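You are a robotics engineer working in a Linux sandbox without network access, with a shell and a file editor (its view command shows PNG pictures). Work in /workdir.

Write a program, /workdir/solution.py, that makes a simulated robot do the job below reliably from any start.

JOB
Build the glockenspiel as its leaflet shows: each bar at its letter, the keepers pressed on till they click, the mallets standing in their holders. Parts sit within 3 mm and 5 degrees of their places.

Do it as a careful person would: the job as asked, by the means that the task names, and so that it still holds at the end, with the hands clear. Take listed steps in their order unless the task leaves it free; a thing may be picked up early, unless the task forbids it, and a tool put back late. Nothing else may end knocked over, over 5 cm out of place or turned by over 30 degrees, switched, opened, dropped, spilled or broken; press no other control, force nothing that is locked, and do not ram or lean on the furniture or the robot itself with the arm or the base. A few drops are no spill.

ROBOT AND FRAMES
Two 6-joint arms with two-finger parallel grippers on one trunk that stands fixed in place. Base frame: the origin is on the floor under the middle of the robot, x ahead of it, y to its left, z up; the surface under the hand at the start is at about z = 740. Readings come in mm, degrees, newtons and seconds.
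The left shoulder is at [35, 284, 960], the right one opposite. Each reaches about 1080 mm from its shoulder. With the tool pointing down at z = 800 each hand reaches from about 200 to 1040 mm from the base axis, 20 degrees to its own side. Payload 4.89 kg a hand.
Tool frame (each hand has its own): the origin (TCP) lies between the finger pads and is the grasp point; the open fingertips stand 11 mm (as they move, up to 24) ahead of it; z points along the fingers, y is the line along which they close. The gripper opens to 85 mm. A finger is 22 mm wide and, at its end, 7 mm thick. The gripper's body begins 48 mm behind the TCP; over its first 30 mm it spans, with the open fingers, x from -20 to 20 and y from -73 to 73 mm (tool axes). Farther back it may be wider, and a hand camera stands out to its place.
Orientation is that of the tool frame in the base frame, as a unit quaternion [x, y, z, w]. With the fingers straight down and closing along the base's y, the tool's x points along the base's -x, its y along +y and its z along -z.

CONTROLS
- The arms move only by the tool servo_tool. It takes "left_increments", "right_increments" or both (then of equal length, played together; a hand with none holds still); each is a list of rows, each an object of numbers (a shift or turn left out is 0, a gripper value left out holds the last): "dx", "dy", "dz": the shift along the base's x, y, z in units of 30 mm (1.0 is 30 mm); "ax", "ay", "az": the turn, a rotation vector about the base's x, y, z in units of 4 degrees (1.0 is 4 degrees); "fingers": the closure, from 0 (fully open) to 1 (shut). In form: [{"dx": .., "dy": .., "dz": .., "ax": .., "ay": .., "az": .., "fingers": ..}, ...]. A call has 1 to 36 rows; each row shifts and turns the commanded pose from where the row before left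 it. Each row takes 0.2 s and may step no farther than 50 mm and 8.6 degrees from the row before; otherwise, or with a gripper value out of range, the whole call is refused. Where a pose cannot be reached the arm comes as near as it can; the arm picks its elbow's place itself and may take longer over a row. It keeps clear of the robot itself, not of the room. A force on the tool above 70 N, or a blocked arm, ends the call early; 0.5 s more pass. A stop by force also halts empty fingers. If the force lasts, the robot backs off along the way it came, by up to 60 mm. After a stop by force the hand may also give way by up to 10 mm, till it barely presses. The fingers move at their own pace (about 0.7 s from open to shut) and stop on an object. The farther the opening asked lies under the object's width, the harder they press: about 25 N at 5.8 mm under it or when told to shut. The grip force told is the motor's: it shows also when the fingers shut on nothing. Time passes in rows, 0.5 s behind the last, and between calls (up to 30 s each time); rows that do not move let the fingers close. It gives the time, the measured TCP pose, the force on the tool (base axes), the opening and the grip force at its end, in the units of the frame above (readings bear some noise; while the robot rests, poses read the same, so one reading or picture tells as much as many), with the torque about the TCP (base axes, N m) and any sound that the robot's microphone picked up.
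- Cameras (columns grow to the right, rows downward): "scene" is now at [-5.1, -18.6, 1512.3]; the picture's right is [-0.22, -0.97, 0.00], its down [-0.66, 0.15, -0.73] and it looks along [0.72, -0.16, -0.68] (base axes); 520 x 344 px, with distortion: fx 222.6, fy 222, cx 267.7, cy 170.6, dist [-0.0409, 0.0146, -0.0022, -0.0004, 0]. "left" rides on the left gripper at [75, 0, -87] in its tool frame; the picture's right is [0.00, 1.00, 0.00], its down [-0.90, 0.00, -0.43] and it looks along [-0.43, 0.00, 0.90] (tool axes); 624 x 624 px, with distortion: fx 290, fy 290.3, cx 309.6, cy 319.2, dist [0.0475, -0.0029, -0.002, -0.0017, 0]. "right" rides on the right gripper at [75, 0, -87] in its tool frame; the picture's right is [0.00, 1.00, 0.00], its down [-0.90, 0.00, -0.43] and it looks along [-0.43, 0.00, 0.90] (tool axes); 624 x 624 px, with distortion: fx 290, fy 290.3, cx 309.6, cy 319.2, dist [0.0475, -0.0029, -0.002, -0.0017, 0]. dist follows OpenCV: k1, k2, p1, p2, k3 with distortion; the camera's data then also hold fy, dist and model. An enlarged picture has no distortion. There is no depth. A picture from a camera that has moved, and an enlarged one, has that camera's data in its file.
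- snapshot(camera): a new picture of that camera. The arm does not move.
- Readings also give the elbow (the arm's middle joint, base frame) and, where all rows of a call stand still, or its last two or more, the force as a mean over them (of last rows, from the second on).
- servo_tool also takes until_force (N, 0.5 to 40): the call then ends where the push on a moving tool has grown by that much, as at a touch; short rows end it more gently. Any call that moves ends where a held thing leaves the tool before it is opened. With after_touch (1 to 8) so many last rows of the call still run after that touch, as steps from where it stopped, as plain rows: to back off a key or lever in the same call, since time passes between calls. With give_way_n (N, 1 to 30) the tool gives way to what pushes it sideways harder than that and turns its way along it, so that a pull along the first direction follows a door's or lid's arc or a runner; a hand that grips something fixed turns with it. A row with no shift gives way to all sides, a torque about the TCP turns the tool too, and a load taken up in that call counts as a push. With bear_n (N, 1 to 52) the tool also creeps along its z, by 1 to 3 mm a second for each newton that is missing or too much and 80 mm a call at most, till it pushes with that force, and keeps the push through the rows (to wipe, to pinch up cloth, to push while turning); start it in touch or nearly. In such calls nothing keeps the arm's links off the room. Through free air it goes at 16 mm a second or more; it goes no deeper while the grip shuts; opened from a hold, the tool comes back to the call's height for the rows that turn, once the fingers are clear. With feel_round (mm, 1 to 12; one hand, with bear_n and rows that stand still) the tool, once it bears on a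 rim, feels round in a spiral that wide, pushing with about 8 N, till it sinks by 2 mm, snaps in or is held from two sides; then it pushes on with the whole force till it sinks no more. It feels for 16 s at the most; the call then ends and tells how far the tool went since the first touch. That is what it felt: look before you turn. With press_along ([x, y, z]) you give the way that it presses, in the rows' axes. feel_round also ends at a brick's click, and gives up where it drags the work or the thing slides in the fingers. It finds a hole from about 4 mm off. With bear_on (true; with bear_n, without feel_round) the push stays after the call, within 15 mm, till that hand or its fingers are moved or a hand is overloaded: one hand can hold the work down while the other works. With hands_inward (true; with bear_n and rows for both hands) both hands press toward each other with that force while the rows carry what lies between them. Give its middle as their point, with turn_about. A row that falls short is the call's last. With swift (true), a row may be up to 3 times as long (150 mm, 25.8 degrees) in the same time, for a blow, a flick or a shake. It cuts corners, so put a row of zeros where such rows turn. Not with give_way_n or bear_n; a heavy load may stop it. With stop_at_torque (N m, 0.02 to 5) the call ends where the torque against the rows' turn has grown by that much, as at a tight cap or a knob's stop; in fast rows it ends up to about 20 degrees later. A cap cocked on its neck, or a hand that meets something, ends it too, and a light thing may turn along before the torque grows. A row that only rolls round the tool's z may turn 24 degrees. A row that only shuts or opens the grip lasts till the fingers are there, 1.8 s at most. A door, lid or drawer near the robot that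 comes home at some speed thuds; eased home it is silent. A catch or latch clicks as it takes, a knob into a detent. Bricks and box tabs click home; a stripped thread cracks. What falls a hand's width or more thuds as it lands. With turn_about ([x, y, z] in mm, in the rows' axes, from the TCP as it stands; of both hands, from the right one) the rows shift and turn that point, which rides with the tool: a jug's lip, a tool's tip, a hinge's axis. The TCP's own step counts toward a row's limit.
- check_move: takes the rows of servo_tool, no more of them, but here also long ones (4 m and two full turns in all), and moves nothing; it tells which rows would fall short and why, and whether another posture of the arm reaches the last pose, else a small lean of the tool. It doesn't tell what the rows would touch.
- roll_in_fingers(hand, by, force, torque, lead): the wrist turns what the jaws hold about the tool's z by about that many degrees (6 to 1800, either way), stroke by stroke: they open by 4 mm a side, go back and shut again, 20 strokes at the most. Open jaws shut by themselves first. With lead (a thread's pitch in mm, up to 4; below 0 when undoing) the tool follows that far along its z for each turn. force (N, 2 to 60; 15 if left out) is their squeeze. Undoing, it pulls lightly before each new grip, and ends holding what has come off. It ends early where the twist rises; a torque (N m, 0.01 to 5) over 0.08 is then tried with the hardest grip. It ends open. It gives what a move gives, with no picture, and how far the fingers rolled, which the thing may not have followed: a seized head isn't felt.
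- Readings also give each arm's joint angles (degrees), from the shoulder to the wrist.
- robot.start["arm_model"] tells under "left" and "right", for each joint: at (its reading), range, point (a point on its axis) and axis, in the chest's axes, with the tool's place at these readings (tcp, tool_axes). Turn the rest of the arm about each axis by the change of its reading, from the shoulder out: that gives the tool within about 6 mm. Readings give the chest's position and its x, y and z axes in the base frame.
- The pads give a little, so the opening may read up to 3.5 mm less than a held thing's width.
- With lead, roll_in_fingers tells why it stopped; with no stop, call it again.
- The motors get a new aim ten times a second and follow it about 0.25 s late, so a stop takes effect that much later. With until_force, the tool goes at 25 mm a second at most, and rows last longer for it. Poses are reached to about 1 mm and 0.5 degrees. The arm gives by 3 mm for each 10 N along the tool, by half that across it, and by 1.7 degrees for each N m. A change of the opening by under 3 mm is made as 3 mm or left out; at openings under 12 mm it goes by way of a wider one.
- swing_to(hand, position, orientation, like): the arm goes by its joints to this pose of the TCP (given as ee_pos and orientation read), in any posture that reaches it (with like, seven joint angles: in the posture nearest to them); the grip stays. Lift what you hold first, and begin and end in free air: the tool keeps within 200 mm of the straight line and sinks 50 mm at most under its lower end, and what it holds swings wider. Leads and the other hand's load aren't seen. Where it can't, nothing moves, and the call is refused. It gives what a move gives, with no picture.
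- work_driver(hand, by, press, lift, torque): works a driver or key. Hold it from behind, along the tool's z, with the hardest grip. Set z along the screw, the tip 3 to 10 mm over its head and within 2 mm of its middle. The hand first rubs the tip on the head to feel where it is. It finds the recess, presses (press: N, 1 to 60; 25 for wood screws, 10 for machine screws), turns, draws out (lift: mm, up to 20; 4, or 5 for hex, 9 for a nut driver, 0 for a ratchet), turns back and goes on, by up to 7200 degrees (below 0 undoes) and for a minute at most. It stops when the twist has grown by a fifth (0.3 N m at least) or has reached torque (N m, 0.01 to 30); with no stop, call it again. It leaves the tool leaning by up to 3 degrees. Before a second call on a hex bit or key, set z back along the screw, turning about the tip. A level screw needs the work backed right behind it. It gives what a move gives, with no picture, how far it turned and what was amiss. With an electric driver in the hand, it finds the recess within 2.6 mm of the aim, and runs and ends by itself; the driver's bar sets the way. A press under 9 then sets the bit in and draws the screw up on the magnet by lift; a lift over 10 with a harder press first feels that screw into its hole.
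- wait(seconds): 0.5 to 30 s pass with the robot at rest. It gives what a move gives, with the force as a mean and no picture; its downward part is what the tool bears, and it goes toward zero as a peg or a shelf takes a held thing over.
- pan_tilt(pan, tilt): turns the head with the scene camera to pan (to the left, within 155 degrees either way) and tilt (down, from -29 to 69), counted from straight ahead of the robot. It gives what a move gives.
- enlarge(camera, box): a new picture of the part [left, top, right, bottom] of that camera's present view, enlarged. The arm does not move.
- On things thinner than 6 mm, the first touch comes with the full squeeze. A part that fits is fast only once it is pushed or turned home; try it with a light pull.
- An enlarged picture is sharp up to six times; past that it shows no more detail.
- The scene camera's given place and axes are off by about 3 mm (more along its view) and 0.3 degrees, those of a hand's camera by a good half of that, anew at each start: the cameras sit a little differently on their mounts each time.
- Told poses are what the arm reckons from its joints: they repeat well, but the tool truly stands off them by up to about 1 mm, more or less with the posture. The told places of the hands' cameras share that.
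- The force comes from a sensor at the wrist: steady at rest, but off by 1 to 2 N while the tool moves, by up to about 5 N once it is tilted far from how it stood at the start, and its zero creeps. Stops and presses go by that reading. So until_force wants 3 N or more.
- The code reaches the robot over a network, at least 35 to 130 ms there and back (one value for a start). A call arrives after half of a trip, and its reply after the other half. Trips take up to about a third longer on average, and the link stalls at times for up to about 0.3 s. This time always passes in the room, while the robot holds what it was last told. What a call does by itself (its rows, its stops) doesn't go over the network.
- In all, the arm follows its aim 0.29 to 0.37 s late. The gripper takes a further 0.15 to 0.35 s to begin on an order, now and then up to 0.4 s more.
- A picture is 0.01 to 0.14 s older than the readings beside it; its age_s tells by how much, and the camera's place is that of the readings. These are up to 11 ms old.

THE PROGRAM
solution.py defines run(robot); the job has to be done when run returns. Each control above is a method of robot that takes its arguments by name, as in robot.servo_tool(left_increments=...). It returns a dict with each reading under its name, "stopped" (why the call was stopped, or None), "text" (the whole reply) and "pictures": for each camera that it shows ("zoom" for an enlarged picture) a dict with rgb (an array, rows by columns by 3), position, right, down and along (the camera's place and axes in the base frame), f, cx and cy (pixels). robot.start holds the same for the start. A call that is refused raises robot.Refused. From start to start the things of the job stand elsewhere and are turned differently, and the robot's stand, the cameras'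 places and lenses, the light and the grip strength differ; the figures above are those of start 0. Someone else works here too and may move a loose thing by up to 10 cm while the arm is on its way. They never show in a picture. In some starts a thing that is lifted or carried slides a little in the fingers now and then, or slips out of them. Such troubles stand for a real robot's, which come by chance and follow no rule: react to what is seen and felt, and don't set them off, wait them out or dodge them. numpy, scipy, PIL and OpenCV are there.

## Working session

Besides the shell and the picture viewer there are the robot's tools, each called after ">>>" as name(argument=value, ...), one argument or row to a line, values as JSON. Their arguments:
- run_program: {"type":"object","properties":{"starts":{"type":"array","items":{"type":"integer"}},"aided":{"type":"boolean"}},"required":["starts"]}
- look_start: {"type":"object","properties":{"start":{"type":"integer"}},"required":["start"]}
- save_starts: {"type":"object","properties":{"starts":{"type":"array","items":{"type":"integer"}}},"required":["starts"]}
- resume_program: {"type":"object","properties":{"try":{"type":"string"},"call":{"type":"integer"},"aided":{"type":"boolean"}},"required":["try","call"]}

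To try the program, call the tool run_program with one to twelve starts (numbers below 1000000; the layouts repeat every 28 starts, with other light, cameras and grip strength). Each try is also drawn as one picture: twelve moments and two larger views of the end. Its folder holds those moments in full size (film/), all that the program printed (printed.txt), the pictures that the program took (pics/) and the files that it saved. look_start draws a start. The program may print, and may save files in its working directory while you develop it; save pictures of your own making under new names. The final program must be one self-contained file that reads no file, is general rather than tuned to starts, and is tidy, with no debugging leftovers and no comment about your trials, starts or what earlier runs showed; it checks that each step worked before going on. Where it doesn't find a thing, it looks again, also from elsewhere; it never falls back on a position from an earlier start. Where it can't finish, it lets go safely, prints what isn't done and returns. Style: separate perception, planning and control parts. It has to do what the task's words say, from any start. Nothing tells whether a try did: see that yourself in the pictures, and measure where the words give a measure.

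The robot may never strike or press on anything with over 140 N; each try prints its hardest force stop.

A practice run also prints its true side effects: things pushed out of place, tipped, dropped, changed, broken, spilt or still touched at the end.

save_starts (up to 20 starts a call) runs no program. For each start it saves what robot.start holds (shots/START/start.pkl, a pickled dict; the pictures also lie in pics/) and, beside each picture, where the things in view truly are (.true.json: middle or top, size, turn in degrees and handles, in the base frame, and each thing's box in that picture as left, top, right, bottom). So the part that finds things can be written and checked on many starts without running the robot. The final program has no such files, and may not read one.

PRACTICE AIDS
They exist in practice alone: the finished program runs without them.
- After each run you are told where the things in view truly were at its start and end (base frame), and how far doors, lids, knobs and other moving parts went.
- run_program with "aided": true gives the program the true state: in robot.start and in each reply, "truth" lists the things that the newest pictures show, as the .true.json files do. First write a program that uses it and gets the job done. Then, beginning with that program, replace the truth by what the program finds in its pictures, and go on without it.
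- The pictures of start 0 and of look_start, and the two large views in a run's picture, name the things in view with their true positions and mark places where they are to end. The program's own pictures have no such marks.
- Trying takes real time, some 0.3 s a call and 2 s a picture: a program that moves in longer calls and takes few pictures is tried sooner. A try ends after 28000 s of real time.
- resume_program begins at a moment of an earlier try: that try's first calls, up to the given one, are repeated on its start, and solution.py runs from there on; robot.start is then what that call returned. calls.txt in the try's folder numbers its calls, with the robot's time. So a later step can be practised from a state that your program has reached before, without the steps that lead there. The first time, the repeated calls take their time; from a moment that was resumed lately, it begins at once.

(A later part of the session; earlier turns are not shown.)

```bash
cd /workdir && cat src/a_base.py src/b_kit.py src/c_see.py
```

```text
"""Builds the glockenspiel of the leaflet: felts, bars, keepers, mallets.

Units are mm, degrees and newtons. A pose is a 4 x 4 matrix in the base frame.
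A hand's pose is that of its shut fingertips; unturned, the fingers point down
and close along y, and the camera rides on the -x side.
"""
import itertools
from contextlib import suppress
from dataclasses import dataclass, replace
from functools import partial

import cv2
import numpy as np
from scipy import ndimage
from scipy.optimize import least_squares
from scipy.spatial.transform import Rotation


class Trouble(Exception):
    """A step did not go as planned."""


class Lost(Exception):
    """A thing is nowhere to be seen."""


# =============================================================================
# Geometry
# =============================================================================
def pose(xyz=(0, 0, 0), yaw=0.0, pitch=0.0, roll=0.0):
    result = np.eye(4)
    result[:3, :3] = Rotation.from_euler("ZXY", [yaw, roll, pitch], degrees=True).as_matrix()
    result[:3, 3] = xyz
    return result


def angles(where):
    """Yaw, pitch and roll of a pose."""
    yaw, roll, pitch = Rotation.from_matrix(where[:3, :3]).as_euler("ZXY", degrees=True)
    return np.array([yaw, pitch, roll])


def nudged(where, change):
    """The pose after a shift along and a turn about its own axes."""
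    step = np.eye(4)
    step[:3, :3] = Rotation.from_rotvec(change[3:], degrees=True).as_matrix()
    step[:3, 3] = change[:3]
    return where @ step


def shifted(where, shift):
    return pose(shift) @ where


def raised(where, height):
    return shifted(where, (0, 0, height))


def place(where, points):
    return np.asarray(points, float) @ where[:3, :3].T + where[:3, 3]


def difference(start, end):
    """Shift and rotation vector, in base axes, from one pose to another."""
    turn = Rotation.from_matrix(end[:3, :3] @ start[:3, :3].T).as_rotvec(degrees=True)
    return end[:3, 3] - start[:3, 3], turn


def lattice(xs, ys, zs=(0.0,)):
    return np.stack(np.meshgrid(xs, ys, zs, indexing="ij"), -1).astype(float)


inverse = np.linalg.inv
length = np.linalg.norm


def box(half_x, half_y, half_z):
    return lattice((-half_x, half_x), (-half_y, half_y), (-half_z, half_z)).reshape(-1, 3)


def ring(radius, z, x=0.0):
    turn = np.linspace(0, 2 * np.pi, max(4 * round(1.3 * radius), 12), endpoint=False)
    return np.stack([x + radius * np.cos(turn), radius * np.sin(turn), np.full(len(turn), z)], 1)


# =============================================================================
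# The robot's hand
# =============================================================================
FINGERTIP = 23.6
FULL_GAP = 85.0
SERVO_SHIFT, SERVO_TURN = 1.0, 0.5
TCP_IN_HAND = pose((0, 0, FINGERTIP), pitch=180)
HAND_BODY = np.vstack([lattice((-93, -66), (-25, 0, 25), (109,)).reshape(-1, 3),
                       lattice((-20, 20), (-60, 60), (71,)).reshape(-1, 3), [[58, -25, 89], [58, 25, 89]]])
PLAY = 7.0


def finger_points(gap):
    """Points, in the hand's axes, of the pads, of the way they close and of the fingers behind them."""
    pad = lattice(np.linspace(-11, 11, 7), (-2.5, 0, 3.5, 7), (0, 5, 10)).reshape(-1, 3)
    back = lattice(np.linspace(-8, 8, 5), (10, 13), (7, 15, 25)).reshape(-1, 3)
    finger = np.vstack([pad, back]) + (0, gap / 2, gap ** 2 / 1000)
    return np.vstack([finger, finger * (1, -1, 1)])


# =============================================================================
# The kit. The frame's origin lies on its plate amid the pins; its x points
# away from the letters and its y towards the low C. Felts and bars lie along
# their own x; keepers and mallets stand along their own z. A bar that has come
# to stand on its edge is a kind of its own: it hangs from its origin and faces y.
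# =============================================================================
@dataclass(frozen=True, eq=False)
class Kind:
    """A sort of part: `solids` are convex point sets, `marks` flat figures on it."""
    family: str
    name: str
    width: float
    solids: tuple
    marks: tuple = ()

    @property
    def corners(self):
        return np.vstack(self.solids)

    @property
    def size(self):
        return np.ptp(self.corners, axis=0).max()


NOTES = ("low C", "D", "E", "F", "G", "A", "B", "high C")
DOT_HUES = np.array([2, 24, 48, 105, 175, 228, 295, 342])
BAR_LENGTHS = 160 * 2 ** (-np.array([0, 2, 4, 5, 7, 9, 11, 12]) / 24)
HOLE_OFFSETS = 0.276 * BAR_LENGTHS
STATIONS = 133.0 - 38.0 * np.arange(8)
PINS = np.c_[np.r_[HOLE_OFFSETS, -HOLE_OFFSETS], np.r_[STATIONS, STATIONS]]
HOLDERS = np.array([[22, -180.7], [-30, -180.7]])
TAPER = 0.05
LETTERS = np.array([[-88.74, 133.78, 0], [-86.60, 95.68, 0], [-84.54, 57.91, 0],
                    [-81.59, 20.08, 0], [-80.55, -18.48, 0], [-78.73, -56.61, 0],
                    [-76.23, -94.31, 0], [-74.15, -132.09, 0]])
ROUGH_PLATE_HEIGHT = 761.0
LEAFLET_X = 170.0
TABLE_Z, MAT_Z, RACK_Z, CHANNEL_Z, FELT_Z, HOLDER_Z, PIN_Z = -21.0, -13.0, -5.0, 19.0, 29.0, 30.0, 43.0

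FELT = Kind("felt", "felt strip", 10, (box(150, 5, 5),))
BARS = tuple(Kind("bar", f"{note} bar", 25, (box(span / 2, 12.5, 2.5),),
                  (ring(8, 2.5), ring(2.5, 2.5, -hole), ring(2.5, 2.5, hole), box(span / 2, 12.5, 0) + [0, 0, 2.5]))
             for note, span, hole in zip(NOTES, BAR_LENGTHS, HOLE_OFFSETS))
ON_EDGE = {bar: Kind("edge", bar.name, 5, (box(span / 2, 2.5, 12.5) - [0, 0, 12.5],), (box(span / 2, 2.5, 0),))
           for bar, span in zip(BARS, BAR_LENGTHS)}
KEEPER = Kind("keeper", "keeper", 13, (np.vstack([ring(6.5, -7), ring(6.5, 5), ring(4.2, 7)]),))
MALLET_HEAD, MALLET_END = 75.0, -132.0
MALLET = Kind("mallet", "mallet", 8,
              (np.vstack([ring(11 * np.cos(a), MALLET_HEAD + 11 * np.sin(a)) for a in np.radians(range(-85, 90, 10))]),
               np.vstack([ring(4, MALLET_HEAD - 11), ring(4, MALLET_END + 1), ring(3, MALLET_END)])))
MALLET_FOOT = replace(MALLET, solids=(np.minimum(MALLET.solids[1], (4, 4, MALLET_END + 25)),))


@dataclass(eq=False)
class Part:
    """A part as it was seen; `support` is the share of its outline that the picture bears out."""
    kind: Kind
    pose: np.ndarray
    support: float = 1.0
    picture: object = None

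    @property
    def middle(self):
        return self.pose[:3, 3]

    @property
    def corners(self):
        return place(self.pose, self.kind.corners)

    @property
    def foot(self):
        return self.corners[:, 2].min()

    def contains(self, points):
        """Which of these points lie within the part's own box."""
        local = place(inverse(self.pose), points)
        return np.all((local > self.kind.corners.min(0)) & (local < self.kind.corners.max(0)), axis=-1)

    def surroundings(self, margin):
        """The corners of a level box around the part."""
        low, high = self.corners.min(0), self.corners.max(0)
        return box(*((high - low) / 2 + (margin, margin, 0))) + (low + high) / 2


@dataclass(frozen=True, eq=False)
class Seat:
    """A part's place in the frame. It is guided over the last `depth` mm, and is in once it lacks only `slack`."""
    name: str
    kind: Kind
    pose: np.ndarray
    depth: float
    slack: float


SEATS = (Seat("far felt strip", FELT, pose((49, 0, CHANNEL_Z + 5), 87.22), 4, 1.0),
         Seat("near felt strip", FELT, pose((-49, 0, CHANNEL_Z + 5), 92.78), 4, 1.0),
         *(Seat(bar.name, bar, pose((0, y, FELT_Z + 2.5)), 14, 3.5) for bar, y in zip(BARS, STATIONS)),
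         *(Seat(f"keeper of {note}", KEEPER, pose((x, y, FELT_Z + 12.2)), 9, 4)
           for note, x, y in zip(NOTES, HOLE_OFFSETS, STATIONS)),
         Seat("far mallet", MALLET, pose((*HOLDERS[0], -MALLET_END)), 30, 8),
         Seat("near mallet", MALLET, pose((*HOLDERS[1], -MALLET_END)), 30, 8))


def over_plate(points, margin=0.0):
    """Whether points, given in the frame's axes, lie over its plate."""
    x, y = points[..., 0], points[..., 1]
    return (np.abs(x) - TAPER * y < 90 + margin) & (np.abs(y + 20) < 180 + margin)


def ground(points, seats):
    """The height of the mat, the frame and the parts in these seats under points given in the frame's axes."""
    def around(places, radius):
        return length(points[:, None, :2] - places, axis=2).min(1) < radius

    across = np.where(np.abs(points[:, 1]) < 158, np.abs(points[:, 0]) - TAPER * points[:, 1], np.inf)
    heights = np.select([around(PINS, 4), around(HOLDERS, 11), np.abs(across - 49) < 7.5, np.abs(across - 43) < 16,
                         over_plate(points)], [PIN_Z, HOLDER_Z, CHANNEL_Z + 4, CHANNEL_Z, 0], MAT_Z)
    for seat in seats:
        covered = np.all(np.abs(place(inverse(seat.pose), points)[:, :2]) < seat.kind.corners[:, :2].max(0), axis=1)
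        heights[covered] = np.maximum(heights[covered], place(seat.pose, seat.kind.corners)[:, 2].max())
    return heights


def skyline(points):
    """The height that the hand's body or a carried part has to keep at points given in the frame's axes."""
    across = np.where(over_plate(points, 10), np.abs(points[:, 0]), np.inf)
    return np.select([across < 65, across < 95], [PIN_Z + 10, FELT_Z + 10], 15)


# =============================================================================
# Perception
# =============================================================================
class Picture:
    """A hand camera's picture; `mount` corrects its told pose and `gains` its colours."""

    def __init__(self, data, mount=np.zeros(6), gains=np.ones(3)):
        self.rgb = (np.asarray(data["rgb"])[..., :3] * gains).astype(np.float32)
        self.told = np.eye(4)
        axes = np.array([data["right"], data["down"], data["along"]], float).T
        self.told[:3, :3] = Rotation.from_matrix(axes).as_matrix()
        self.told[:3, 3] = data["position"]
        self.camera = nudged(self.told, mount)
        self.focal = np.array([data["f"], data.get("fy", data["f"])], float)
        self.middle = np.array([data["cx"], data["cy"]], float) - 0.5
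        self.distortion = np.array(data.get("dist", np.zeros(5)), float)

    @property
    def eye(self):
        return self.camera[:3, 3]

    def pixels(self, points):
        local = place(inverse(self.camera), points)
        depth = np.maximum(local[..., 2], 1e-3)
        x, y = np.clip(local[..., 0] / depth, -2, 2), np.clip(local[..., 1] / depth, -2, 2)
        k1, k2, p1, p2, k3 = self.distortion
        r2 = x * x + y * y
        gain = 1 + r2 * (k1 + r2 * (k2 + r2 * k3))
        bent = np.stack([x * gain + 2 * p1 * x * y + p2 * (r2 + 2 * x * x),
                         y * gain + 2 * p2 * x * y + p1 * (r2 + 2 * y * y)], -1)
        return bent * self.focal + self.middle

    def shows(self, points):
        pixels = self.pixels(points)
        return np.all((pixels > 1) & (pixels < np.array(self.rgb.shape[1::-1]) - 2), -1)

    def colours(self, points):
        """The colours at a 2-D array of points; black outside the picture."""
        pixels = self.pixels(points).astype(np.float32)
        return np.maximum(cv2.remap(self.rgb, pixels, None, cv2.INTER_CUBIC), 0)

    def at_height(self, points, z):
        """Where the lines of sight through these points meet a level plane."""
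        rays = np.asarray(points, float) - self.eye
        return self.eye + rays * ((z - self.eye[2]) / rays[..., 2])[..., None]


class Plan:
    """A picture redrawn as seen from above on the x-y plane of a pose."""

    def __init__(self, picture, plane, half_x, half_y, cell):
        self.plane, self.cell = plane, cell
        self.corner = -np.array([half_x, half_y], float)
        grid = lattice(np.arange(-half_x, half_x + 1e-6, cell), np.arange(-half_y, half_y + 1e-6, cell))
        self.points = place(plane, grid[:, :, 0])
        self.rgb = picture.colours(self.points)
        self.seen = picture.shows(self.points)

    def point(self, index):
        return place(self.plane, [*(self.corner + np.asarray(index) * self.cell), 0])

    def blobs(self, mask, least, most):
        """Middle, long side, short side, heading and cells of each patch with an area in this range."""
        count, labels, stats, middles = cv2.connectedComponentsWithStats((mask & self.seen).astype(np.uint8))
        for label in range(1, count):
            if least <= stats[label, cv2.CC_STAT_AREA] * self.cell ** 2 <= most:
                cells = np.nonzero(labels == label)
                spread, axes = np.linalg.eigh(np.cov(cells))
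                short, long = np.sqrt(12 * np.maximum(spread, 0)) * self.cell
                along = self.plane[:3, :2] @ axes[:, 1]
                heading = np.degrees(np.arctan2(along[1], along[0]))
                yield self.point(middles[label][::-1]), long, short, heading, cells


def tints(rgb):
    """Red and blue against green, as logarithms: the same in light and shade."""
    logs = np.log(rgb + 6)
    return logs[..., 0] - logs[..., 1], logs[..., 2] - logs[..., 1]


def is_brown(rgb):
    red, blue = tints(rgb)
    return (red > 0.3) & (blue < -0.1)


def is_felt(rgb):
    red, blue = tints(rgb)
    return (red > 0.6) & (red + blue > 0.7)


def search_frame(picture, plate):
    """The frame's rough pose, from its row of eight pale letters on brown wood at about this height."""
    centre = picture.at_height(place(picture.camera, [0, 0, 100]), plate)
    plan = Plan(picture, pose(centre), 350, 400, 1.0)
    green = cv2.GaussianBlur(plan.rgb[..., 1], (0, 0), 1.0)
    ground = cv2.morphologyEx(green, cv2.MORPH_OPEN, np.ones((15, 15)))
    brown = cv2.blur(is_brown(plan.rgb).astype(np.float32), (19, 19))
    for contrast in (1.7, 1.45, 2.1):
        pale = (green > contrast * ground + 8) & (brown > 0.45)
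        marks = np.array([b[0] for b in plan.blobs(pale, 15, 170) if b[1] < 19 and b[2] > 4]).reshape(-1, 3)
        row = LETTERS[0] - LETTERS[-1]
        for first, last in itertools.permutations(marks, 2):
            span = first - last
            if abs(length(span) - length(row)) > 15:
                continue
            expected = last + np.outer(np.linspace(0, 1, 8), span)
            if (length(expected[:, None] - marks, axis=2).min(1) < 4).sum() < 8:
                continue
            frame = pose(yaw=np.degrees(np.arctan2(span[1], span[0]) - np.arctan2(row[1], row[0])))
            frame = shifted(frame, (first + last) / 2 - place(frame, LETTERS[[0, -1]].mean(0)))
            sides = [is_brown(Plan(picture, frame @ pose((x, 0, 0)), 6, 120, 3).rgb).mean() for x in (-55, -110)]
            if sides[0] > sides[1] + 0.2:
                return frame
    return None


def read_letters(picture, frame):
    """The middles of the letters that show whole near their places: (number, point) pairs."""
    found = []
    for number, letter in enumerate(LETTERS):
        middle = place(frame, letter)
        for reach in (12.0, 7.5, 7.5):
            plan = Plan(picture, shifted(frame, middle - frame[:3, 3]), reach, reach, 0.3)
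            if plan.seen.mean() < 0.7:
                break
            green = plan.rgb[..., 1]
            ground, ink = np.percentile(green[plan.seen], (35, 97))
            if ink < 1.3 * ground + 8:
                break
            weight = np.clip((green - ground) / (ink - ground) - 0.25, 0, 0.6)
            middle = plan.point(ndimage.center_of_mass(weight))
        else:
            rim = np.ones(green.shape, bool)
            rim[3:-3, 3:-3] = False
            wood = (tints(plan.rgb[rim])[0] > 0.2) & ~is_felt(plan.rgb[rim])
            clean = wood.mean() > 0.72 and (weight[rim] > 0.3).mean() < 0.02
            if clean and plan.seen.all() and 18 < (weight > 0.25).sum() * plan.cell ** 2 < 85:
                found.append((number, middle))
    return found


def sight_misses(camera, told, seen, points):
    """By how many mm the lines of sight from `told` through `seen` miss these points, were the camera at `camera`."""
    rays = place(inverse(told), seen)
    rays /= length(rays, axis=-1, keepdims=True)
    return np.cross(rays, place(inverse(camera), points))


def track_frame(picture, frame):
    """The frame's pose as this picture shows it, or None if too few letters show."""
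    letters = read_letters(picture, frame)
    if len(letters) < 3:
        return None
    numbers, seen = map(np.array, zip(*letters))
    spread = np.array([3, 3, 0.7, 0.1, 0.01, 1.0])

    def misses(change):
        points = place(nudged(frame, change), LETTERS[numbers])
        return np.r_[sight_misses(picture.camera, picture.camera, seen, points).ravel() / 0.15, change / spread]

    fit = least_squares(misses, np.zeros(6), loss="soft_l1", x_scale=spread)
    if np.median(length(fit.fun[:-6].reshape(-1, 3), axis=1)) > 4:
        return None
    tracked = nudged(frame, fit.x)
    return pose(tracked[:3, 3], angles(tracked)[0])


def calibrate(pictures, frame):
    """The camera's mounting error and the frame's pose, from the letters in several views."""
    views = [(picture, *map(np.array, zip(*letters))) for picture in pictures
             if len(letters := read_letters(picture, frame)) >= 3]
    if len(views) < 3:
        raise Trouble("too few views of the letters")
    spread = np.array([1.5, 1.5, 3, 0.2, 0.2, 0.2, 30, 30, 30, 10])

    def misses(guess):
        moved = frame @ pose(guess[6:9], guess[9])
        parts = [sight_misses(nudged(picture.told, guess[:6]), picture.camera, seen,
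                              place(moved, LETTERS[numbers])).ravel() / 0.6 for picture, numbers, seen in views]
        return np.concatenate([*parts, guess / spread])

    guess = least_squares(misses, np.zeros(10), loss="soft_l1", x_scale=spread).x
    return guess[:6], frame @ pose(guess[6:9], guess[9])
```

```bash
cd /workdir && cat src/d_find.py
```

```text
MAT_GREY = 70.0


def colour_gains(picture, frame):
    """Gains that make the mat in front of the frame a plain grey."""
    plan = Plan(picture, frame @ pose((-150, 0, MAT_Z)), 50, 150, 2.0)
    red, _ = tints(plan.rgb)
    return MAT_GREY / np.median(plan.rgb[plan.seen & (red < np.percentile(red[plan.seen], 50))], axis=0)


def outline(picture, kind, where):
    """Points along the part's outline in its own axes, with the outline's direction at each."""
    points, directions = [], []
    for cloud in kind.solids + kind.marks:
        local = place(inverse(picture.camera) @ where, cloud)
        flat = local[:, :2] / np.maximum(local[:, 2:], 5)
        corners = cloud[cv2.convexHull(flat.astype(np.float32) * 1000, returnPoints=False)[:, 0]]
        sides = np.roll(corners, -1, axis=0) - corners
        counts = np.clip(np.round(length(sides, axis=1) / 1.3), 1, 30).astype(int)
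        shares = np.concatenate([(np.arange(count) + 0.5) / count for count in counts])
        sides = sides.repeat(counts, axis=0)
        points.append(corners.repeat(counts, axis=0) + sides * shares[:, None])
        directions.append(sides / length(sides, axis=1, keepdims=True))
    return np.vstack(points), np.vstack(directions)


def nearest_edges(picture, points, directions, reach):
    """For each point, the edge across its direction: pixel, normal, pixels per mm, and strength."""
    pixels = picture.pixels(points)
    tangents = picture.pixels(points + 0.1 * directions) - pixels
    tangents /= np.maximum(length(tangents, axis=1, keepdims=True), 1e-9)
    normals = tangents[:, ::-1] * [1, -1]
    scale = picture.focal[0] / np.maximum(place(inverse(picture.camera), points)[:, 2], 5)
    step = np.maximum(reach * scale / 16, 0.3)
    offsets = np.arange(-20, 21)
    across = pixels[:, None] + normals[:, None] * (step[:, None] * offsets)[..., None]
    profile = sum(cv2.remap(picture.rgb, (across + aside * tangents[:, None]).astype(np.float32), None,
                            cv2.INTER_LINEAR) for aside in (-1.5, 0, 1.5)) / 3
    slope = length(ndimage.gaussian_filter1d(profile, 1.5, axis=1, order=1), axis=2)
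    contrast = slope * 4 / (ndimage.gaussian_filter1d(length(profile, axis=2), 3, axis=1) + 15)
    peaks = (slope >= np.roll(slope, 1, 1)) & (slope >= np.roll(slope, -1, 1)) & (np.abs(offsets) < 18)
    best = np.argmax(np.sqrt(contrast) * peaks * np.exp(-0.5 * (offsets / 11) ** 2), axis=1).clip(1, 39)
    index = np.arange(len(points))
    before, at, after = (slope[index, best + k] for k in (-1, 0, 1))
    offset = offsets[best] + np.clip(0.5 * (after - before) / np.maximum(2 * at - before - after, 1e-6), -0.5, 0.5)
    strength = np.clip(contrast[index, best] / 0.15, 0, 1) * picture.shows(points)
    return pixels + normals * (offset * step)[:, None], normals, scale, strength


def fit_part(picture, kind, guess, spread, reach=4.0):
    """Moves the part's outline onto the picture's edges; `spread` says how far off the guess may be."""
    change, spread = np.zeros(6), np.asarray(spread, float)
    for reach in np.geomspace(reach, 0.6, 6):
        where = nudged(guess, change)
        points, directions = outline(picture, kind, where)
        edges, normals, scale, strength = nearest_edges(picture, place(where, points),
                                                        directions @ where[:3, :3].T, reach)

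        def misses(trial):
            return np.sum((picture.pixels(place(nudged(guess, trial), points)) - edges) * normals, 1) / scale

        slopes = np.stack([misses(change + 0.01 * axis) - misses(change) for axis in np.eye(6)], 1) / 0.01
        tolerance = max(0.25 * reach, 0.4 / np.median(scale))
        for _ in range(4):
            miss = misses(change)
            weight = strength / (tolerance ** 2 + miss ** 2) / 2
            change = change - np.linalg.solve(slopes.T * weight @ slopes + np.diag(spread ** -2),
                                              slopes.T @ (weight * miss) + change / spread ** 2)
    on_edge = strength * np.exp(-0.5 * (misses(change) / tolerance) ** 2)
    return Part(kind, nudged(guess, change), on_edge.mean(), picture)


def best_of(parts):
    return max(parts, key=lambda part: part.support)


def best_fit(picture, kind, guesses, spread, reach=4.0):
    return best_of(fit_part(picture, kind, guess, spread, reach) for guess in guesses)


def strip_headings(picture, middle, radii, half_width, span):
    """The directions, up to `span`, in which a strip of this width may run from the point; the likeliest first."""
    headings = np.arange(0, span, 1.0)
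    grid = lattice(radii, np.array([-1, 1]).repeat(2) * half_width + [-2.5, 2, -2, 2.5]).reshape(-1, 3)
    colours = picture.colours(np.stack([place(pose(middle, heading), grid) for heading in headings]))
    logs = np.log(colours + 10).reshape(len(headings), -1, 4, 3)
    edges = np.minimum(length(logs[:, :, 0] - logs[:, :, 1], axis=2), length(logs[:, :, 2] - logs[:, :, 3], axis=2))
    scores = ndimage.gaussian_filter1d(np.minimum(edges, 0.8).mean(1), 1, mode="wrap")
    peaks = (scores == ndimage.maximum_filter1d(scores, 25, mode="wrap")) & (scores >= 0.5 * scores.max())
    return headings[peaks][np.argsort(-scores[peaks])]


def fit_long_part(picture, kind, mark, plate, levels, from_mark=np.eye(4)):
    """The part that runs along x through `mark`: lying at one of these levels, or else leaning on something."""
    def guess(z, lean):
        point, along = picture.at_height(mark[:3, 3], plate + z), mark[:3, 0]
        up = np.cross(along, np.cross(picture.eye - point, along))
        x, y, rise = along * np.cos(np.radians(lean)) + up / length(up) * np.sin(np.radians(lean))
        return pose(point, np.degrees(np.arctan2(y, x)), -np.degrees(np.arcsin(rise))) @ from_mark

    spread, reach = {FELT: ((8, 3, 8, 3, 3, 2), 6), MALLET: ((6, 3, 3, 2, 3, 0.01), 4)}.get(kind, ((3, 3, 8, 2, 4, 3), 4))
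    lying = best_fit(picture, kind, [guess(z, 0) for z in levels], spread, reach)
    if lying.support > 0.6 or not picture.shows(lying.corners).all():
        return lying
    guesses = [guess(z, lean) for z in range(0, 60, 14) for lean in np.arange(-3, 4) * 1800 / kind.size]
    leaning = best_fit(picture, kind, guesses, np.multiply(spread, 2.5), 6.0)
    leaning = fit_part(picture, kind, leaning.pose, np.multiply(spread, 2.5))
    return leaning if leaning.support > lying.support + 0.1 else lying


def find_felts(picture, plan, frame):
    for middle, long, short, heading, _ in plan.blobs(is_felt(plan.rgb), 1200, 9000):
        if long > 230 and short < 25:
            yield fit_long_part(picture, FELT, pose(middle, heading), frame[2, 3], (MAT_Z + 5, 5, CHANNEL_Z + 5))


def find_bars(picture, plan, frame):
    red, blue = tints(plan.rgb)
    dots = []
    for strength in (0.75, 0.5, 0.3, 0.18):
        for middle, long, short, _, cells in plan.blobs(np.hypot(red, blue) > strength, 120, 420):
            if long < 1.35 * short and len(cells[0]) * plan.cell ** 2 > 0.95 * long * short \
                    and all(length(middle - dot) > 10 for dot, _ in dots):
                dots.append((middle, np.median(plan.rgb[cells], axis=0)))
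    for middle, colour in dots:
        hue = cv2.cvtColor(np.float32([[colour]]), cv2.COLOR_RGB2HSV)[0, 0, 0]
        off = np.abs((DOT_HUES - hue + 180) % 360 - 180)
        levels, bars = np.array([RACK_Z, MAT_Z, FELT_Z]) + 5, []
        for heading in strip_headings(picture, middle, np.arange(-52, 53, 4), 12.5, 180)[:3]:
            bars += [fit_long_part(picture, BARS[note], pose(middle, heading), frame[2, 3], levels, pose((0, 0, -2.5)))
                     for note in np.flatnonzero(off < off.min() + 12)]
            if best_of(bars).support > 0.45:
                break
        yield best_of(bars)


def find_on_edge(picture, plan, frame, kind):
    """A bar on its edge shows as a narrow shining strip; its length tells how far off it is."""
    green = plan.rgb[..., 1]
    beside = cv2.morphologyEx(green, cv2.MORPH_OPEN, np.ones((round(10 / plan.cell),) * 2))
    shining = (green > 1.3 * beside + 15) & (np.hypot(*tints(plan.rgb)) < 0.35)
    shining = ndimage.binary_opening(shining, iterations=round(1.5 / plan.cell))
    for middle, long, short, heading, _ in plan.blobs(shining, 300, 2000):
        scale = kind.size / long
        top = pose(picture.eye + (middle - picture.eye) * scale, heading)
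        lines = place(top, lattice(np.linspace(-50, 50, 30), (-6, 0, 6))[:, :, 0])
        left, centre, right = np.median(picture.colours(lines)[..., 1], axis=0)
        if short * scale < 9 and centre > 1.3 * max(left, right) and TABLE_Z < top[2, 3] - frame[2, 3] < PIN_Z + 40:
            yield Part(kind, top, 1 - abs(short * scale - kind.width) / 10, picture)


def black_spots(plan):
    """Points amid black patches of about a keeper's size."""
    green = np.where(plan.rgb.any(2), plan.rgb[..., 1], MAT_GREY)
    shade = np.log(cv2.GaussianBlur(green, (0, 0), 1.2 / plan.cell) + 6)

    def around(radius):
        steps = np.round(ring(radius, 0)[::round(radius / 3), :2] / plan.cell).astype(int)
        return np.sort([np.roll(shade, step, (0, 1)) for step in steps], axis=0)

    darkness = around(12.5)[4] - around(4.0)[-3]
    peaks = (darkness == ndimage.maximum_filter(darkness, round(14 / plan.cell))) & (darkness > 0.2)
    return plan.points[peaks & plan.seen & (np.hypot(*tints(cv2.blur(plan.rgb, (5, 5)))) < 0.45)]


def slide_keeper(picture, guess):
    """A keeper at that place near the guess where it is most plainly dark within its outline and light without."""
    points, _ = outline(picture, KEEPER, guess)
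    shifts = lattice(*[np.linspace(-6, 6, 21)] * 2).reshape(-1, 1, 3)
    inner, outer = (np.log(picture.colours(place(guess, points * scale) + shifts)[..., 1] + 6) for scale in (0.9, 1.1))
    scores = np.clip((outer - inner) / 0.25, -1, 1).mean(1)
    return Part(KEEPER, shifted(guess, shifts[scores.argmax(), 0]), scores.max())


def fit_lying_keeper(picture, middle):
    """Seen from the side a keeper is nearly square, so each of the four sides is tried as its top."""
    keeper = best_of(slide_keeper(picture, pose(middle, heading, 90)) for heading in range(0, 90, 15))
    for turns, shifts in (((0, 90), (0,)), ((0, 90, 180, 270), (-1.5, 0, 1.5))):
        guesses = [keeper.pose @ pose(roll=turn) @ pose((0, 0, shift)) for turn in turns for shift in shifts]
        keeper = best_fit(picture, KEEPER, guesses, (2, 2, 2, 10, 2, 0.01), 2.0)
    return keeper


def find_keepers(picture, plan, frame):
    for point in black_spots(plan):
        on_frame = over_plate(place(inverse(frame), point), -10)
        levels = frame[2, 3] + np.array((0, FELT_Z + 5) if on_frame else (MAT_Z, TABLE_Z))
        middles = [picture.at_height(point, level + 7) for level in levels]
        guesses = [slide_keeper(picture, pose(middle)).pose for middle in middles]
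        keeper = best_fit(picture, KEEPER, guesses, (2, 2, 2, 2, 2, 0.01), 2.0)
        if keeper.support < 0.85:
            lying = best_of(fit_lying_keeper(picture, middle) for middle in middles)
            keeper = lying if lying.support > keeper.support + 0.05 else keeper
        if keeper.support > (0.85 if on_frame else 0.6):
            yield keeper


def find_balls(plan, most):
    red, blue = tints(plan.rgb)
    return [middle for middle, long, short, _, _ in plan.blobs((blue > 0.4) & (red < 0.1), 270, most) if long < 1.8 * short]


def find_mallets(picture, plan, frame):
    for middle in find_balls(plan, 1000):
        ball = picture.at_height(middle, frame[2, 3])
        heading = strip_headings(picture, ball, np.arange(20, 195, 4), 4, 360)[0] + 180
        yield best_of(fit_long_part(picture, MALLET, pose(ball, heading), frame[2, 3], (MAT_Z + 13,),
                                    pose(pitch=pitch) @ pose((0, 0, -MALLET_HEAD))) for pitch in (90, 88))


FINDERS = {"felt": find_felts, "bar": find_bars, "keeper": find_keepers, "mallet": find_mallets}


def find_parts(picture, frame, area, kind):
    """The parts of this kind's family that lie between the points of `area`."""
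    low, high = area.min(0), area.max(0)
    half = (high - low)[:2] / 2
    plan = Plan(picture, pose((low + high) / 2), *half, max(half.max() / 330, 0.4))
    plan.seen &= place(inverse(frame), plan.points)[..., 0] < 135
    finder = FINDERS.get(kind.family, partial(find_on_edge, kind=kind))
    return [part for part in finder(picture, plan, frame) if part.support > 0.4]


def grounded(part, plate):
    """The part fitted anew as lying flat or standing straight on the nearest of the kit's levels, if it does."""
    yaw, pitch, roll = angles(part.pose)
    if part.kind is MALLET:
        return part
    if part.kind is KEEPER:
        axis = part.pose[:3, 2]
        tilt = np.degrees(np.arccos(axis[2]))
        square = pose(part.middle, np.degrees(np.arctan2(axis[1], axis[0])) * (tilt > 45), 90 * round(tilt / 90))
    else:
        square = pose(part.middle, yaw)
    half_height = part.middle[2] - Part(part.kind, square).foot
    levels = plate + half_height + np.array([TABLE_Z, MAT_Z, *((RACK_Z,) if part.kind in BARS else ())])
    level = levels[np.argmin(np.abs(levels - part.middle[2]))]
    askew = part.kind is not KEEPER and length(difference(part.pose, square)[1][:2]) > 4
    if askew or abs(level - part.middle[2]) > 4:
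        return part
    square[:3, 3] = part.picture.at_height(part.middle, level)
    upright = np.abs(square[2, :3])
    spread = np.r_[2 - 1.9 * upright, 0.02 + 3 * upright]
    return fit_part(part.picture, part.kind, square, spread, 1.5)


def fit_from_side(picture, kind, guess):
    """A bar on its edge, from a picture of its y side; it faces the other way if no dot shows there."""
    guesses = [raised(guess, rise) @ pose(pitch=lean, roll=roll)
               for rise in range(-12, 13, 4) for lean in (-5, 0, 5) for roll in (-40, -20, 0, 20, 40)]
    bar = best_fit(picture, kind, guesses, (2, 0.5, 5, 10, 3, 0.3))
    side = Plan(picture, bar.pose @ pose((0, 2.5, -12.5), roll=-90), 30, 5, 1.0)
    colours = np.median(np.stack(tints(side.rgb), -1), axis=1)
    dot = length(np.median(colours[26:35], axis=0) - np.median(np.r_[colours[:18], colours[-18:]], axis=0))
    return bar if dot > 0.2 else replace(bar, pose=bar.pose @ pose(yaw=180))


def fit_held(picture, kind, guess, gap):
    """Where a held part is; felt and rubber are squashed to the width of the grip."""
    squash = (1, min((gap - 0.45) / kind.width, 1), 1) if kind in (FELT, KEEPER) else 1
    squashed = replace(kind, solids=tuple(solid * squash for solid in kind.solids))
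    spread = {FELT: (0.05, 1, 0.5, 0.5, 1, 1), KEEPER: (1, 1, 1, 0.5, 0.5, 0.01)}.get(kind, (2, 1, 1.5, 1, 4, 1))
    return replace(fit_part(picture, squashed, guess, spread), kind=kind)


def fit_mallet_end(picture, guess):
    """Where a held mallet is, the height of its lower end being known."""
    guesses = [guess @ pose(pitch=pitch) for pitch in (0, -3, 3, -6, 6)]
    return replace(best_fit(picture, MALLET_FOOT, guesses, (0.5, 1, 0.02, 1, 3, 0.01)), kind=MALLET)


def shows_hole(keeper):
    """Whether the keeper's upper end has the hole in it."""
    middle, rim = (keeper.picture.colours(place(keeper.pose, ring(radius, 7))[None]).mean() for radius in (1.0, 3.8))
    return middle < 0.7 * rim


def cluttered(picture, points):
    """Which of these points lie over something else than the bare mat."""
    return (np.hypot(*tints(picture.colours(points[None])[0])) > 0.25) & picture.shows(points)


def over_board(part, points, level):
    """Which of these points, around a part on the table, lie over the board with the mat or over its rim."""
    picture = part.picture
    probes = points[:, None] * (1, 1, 0) + ring(4.5, level)
    local = place(inverse(part.pose), picture.at_height(probes, part.middle[2]))
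    beside = np.any(np.abs(local) > np.abs(part.kind.corners).max(0) + 2, axis=2)
    grey = np.subtract(*tints(picture.colours(probes))) < 0.18
    return (grey & beside & picture.shows(probes)).mean(1) > 0.08


def offset(part, where):
    """By how many mm the picture shows the part's outline off the outline that it would have at this pose."""
    points = [[0, 0, -7], [0, 0, 7]] if part.kind is KEEPER else part.kind.corners
    camera = part.picture.camera
    return length(sight_misses(camera, camera, place(part.pose, points), place(where, points)), axis=1).max()


def head_offset(picture, head):
    """The way from this point to the mallet's head that is next to it at its height; without end if there is none."""
    offsets = [ball - head for ball in find_balls(Plan(picture, pose(head), 35, 35, 0.5), 600)]
    return min(offsets, key=length, default=np.full(3, np.inf))


def sits(picture, kind, where):
    """Whether the picture shows a part at this pose; a mallet may lean a little in its holder."""
    if kind is MALLET:
        return length(head_offset(picture, place(where, (0, 0, MALLET_HEAD)))) < 18
    if kind is FELT:
        return np.median(np.add(*tints(Plan(picture, where @ pose((0, 0, 5)), 146, 2, 0.5).rgb))) > 0.55
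    part = fit_part(picture, kind, where, (2, 2, 2, 1, 1, 1), 3)
    return part.support > 0.45 and offset(part, where) < 2.5
```

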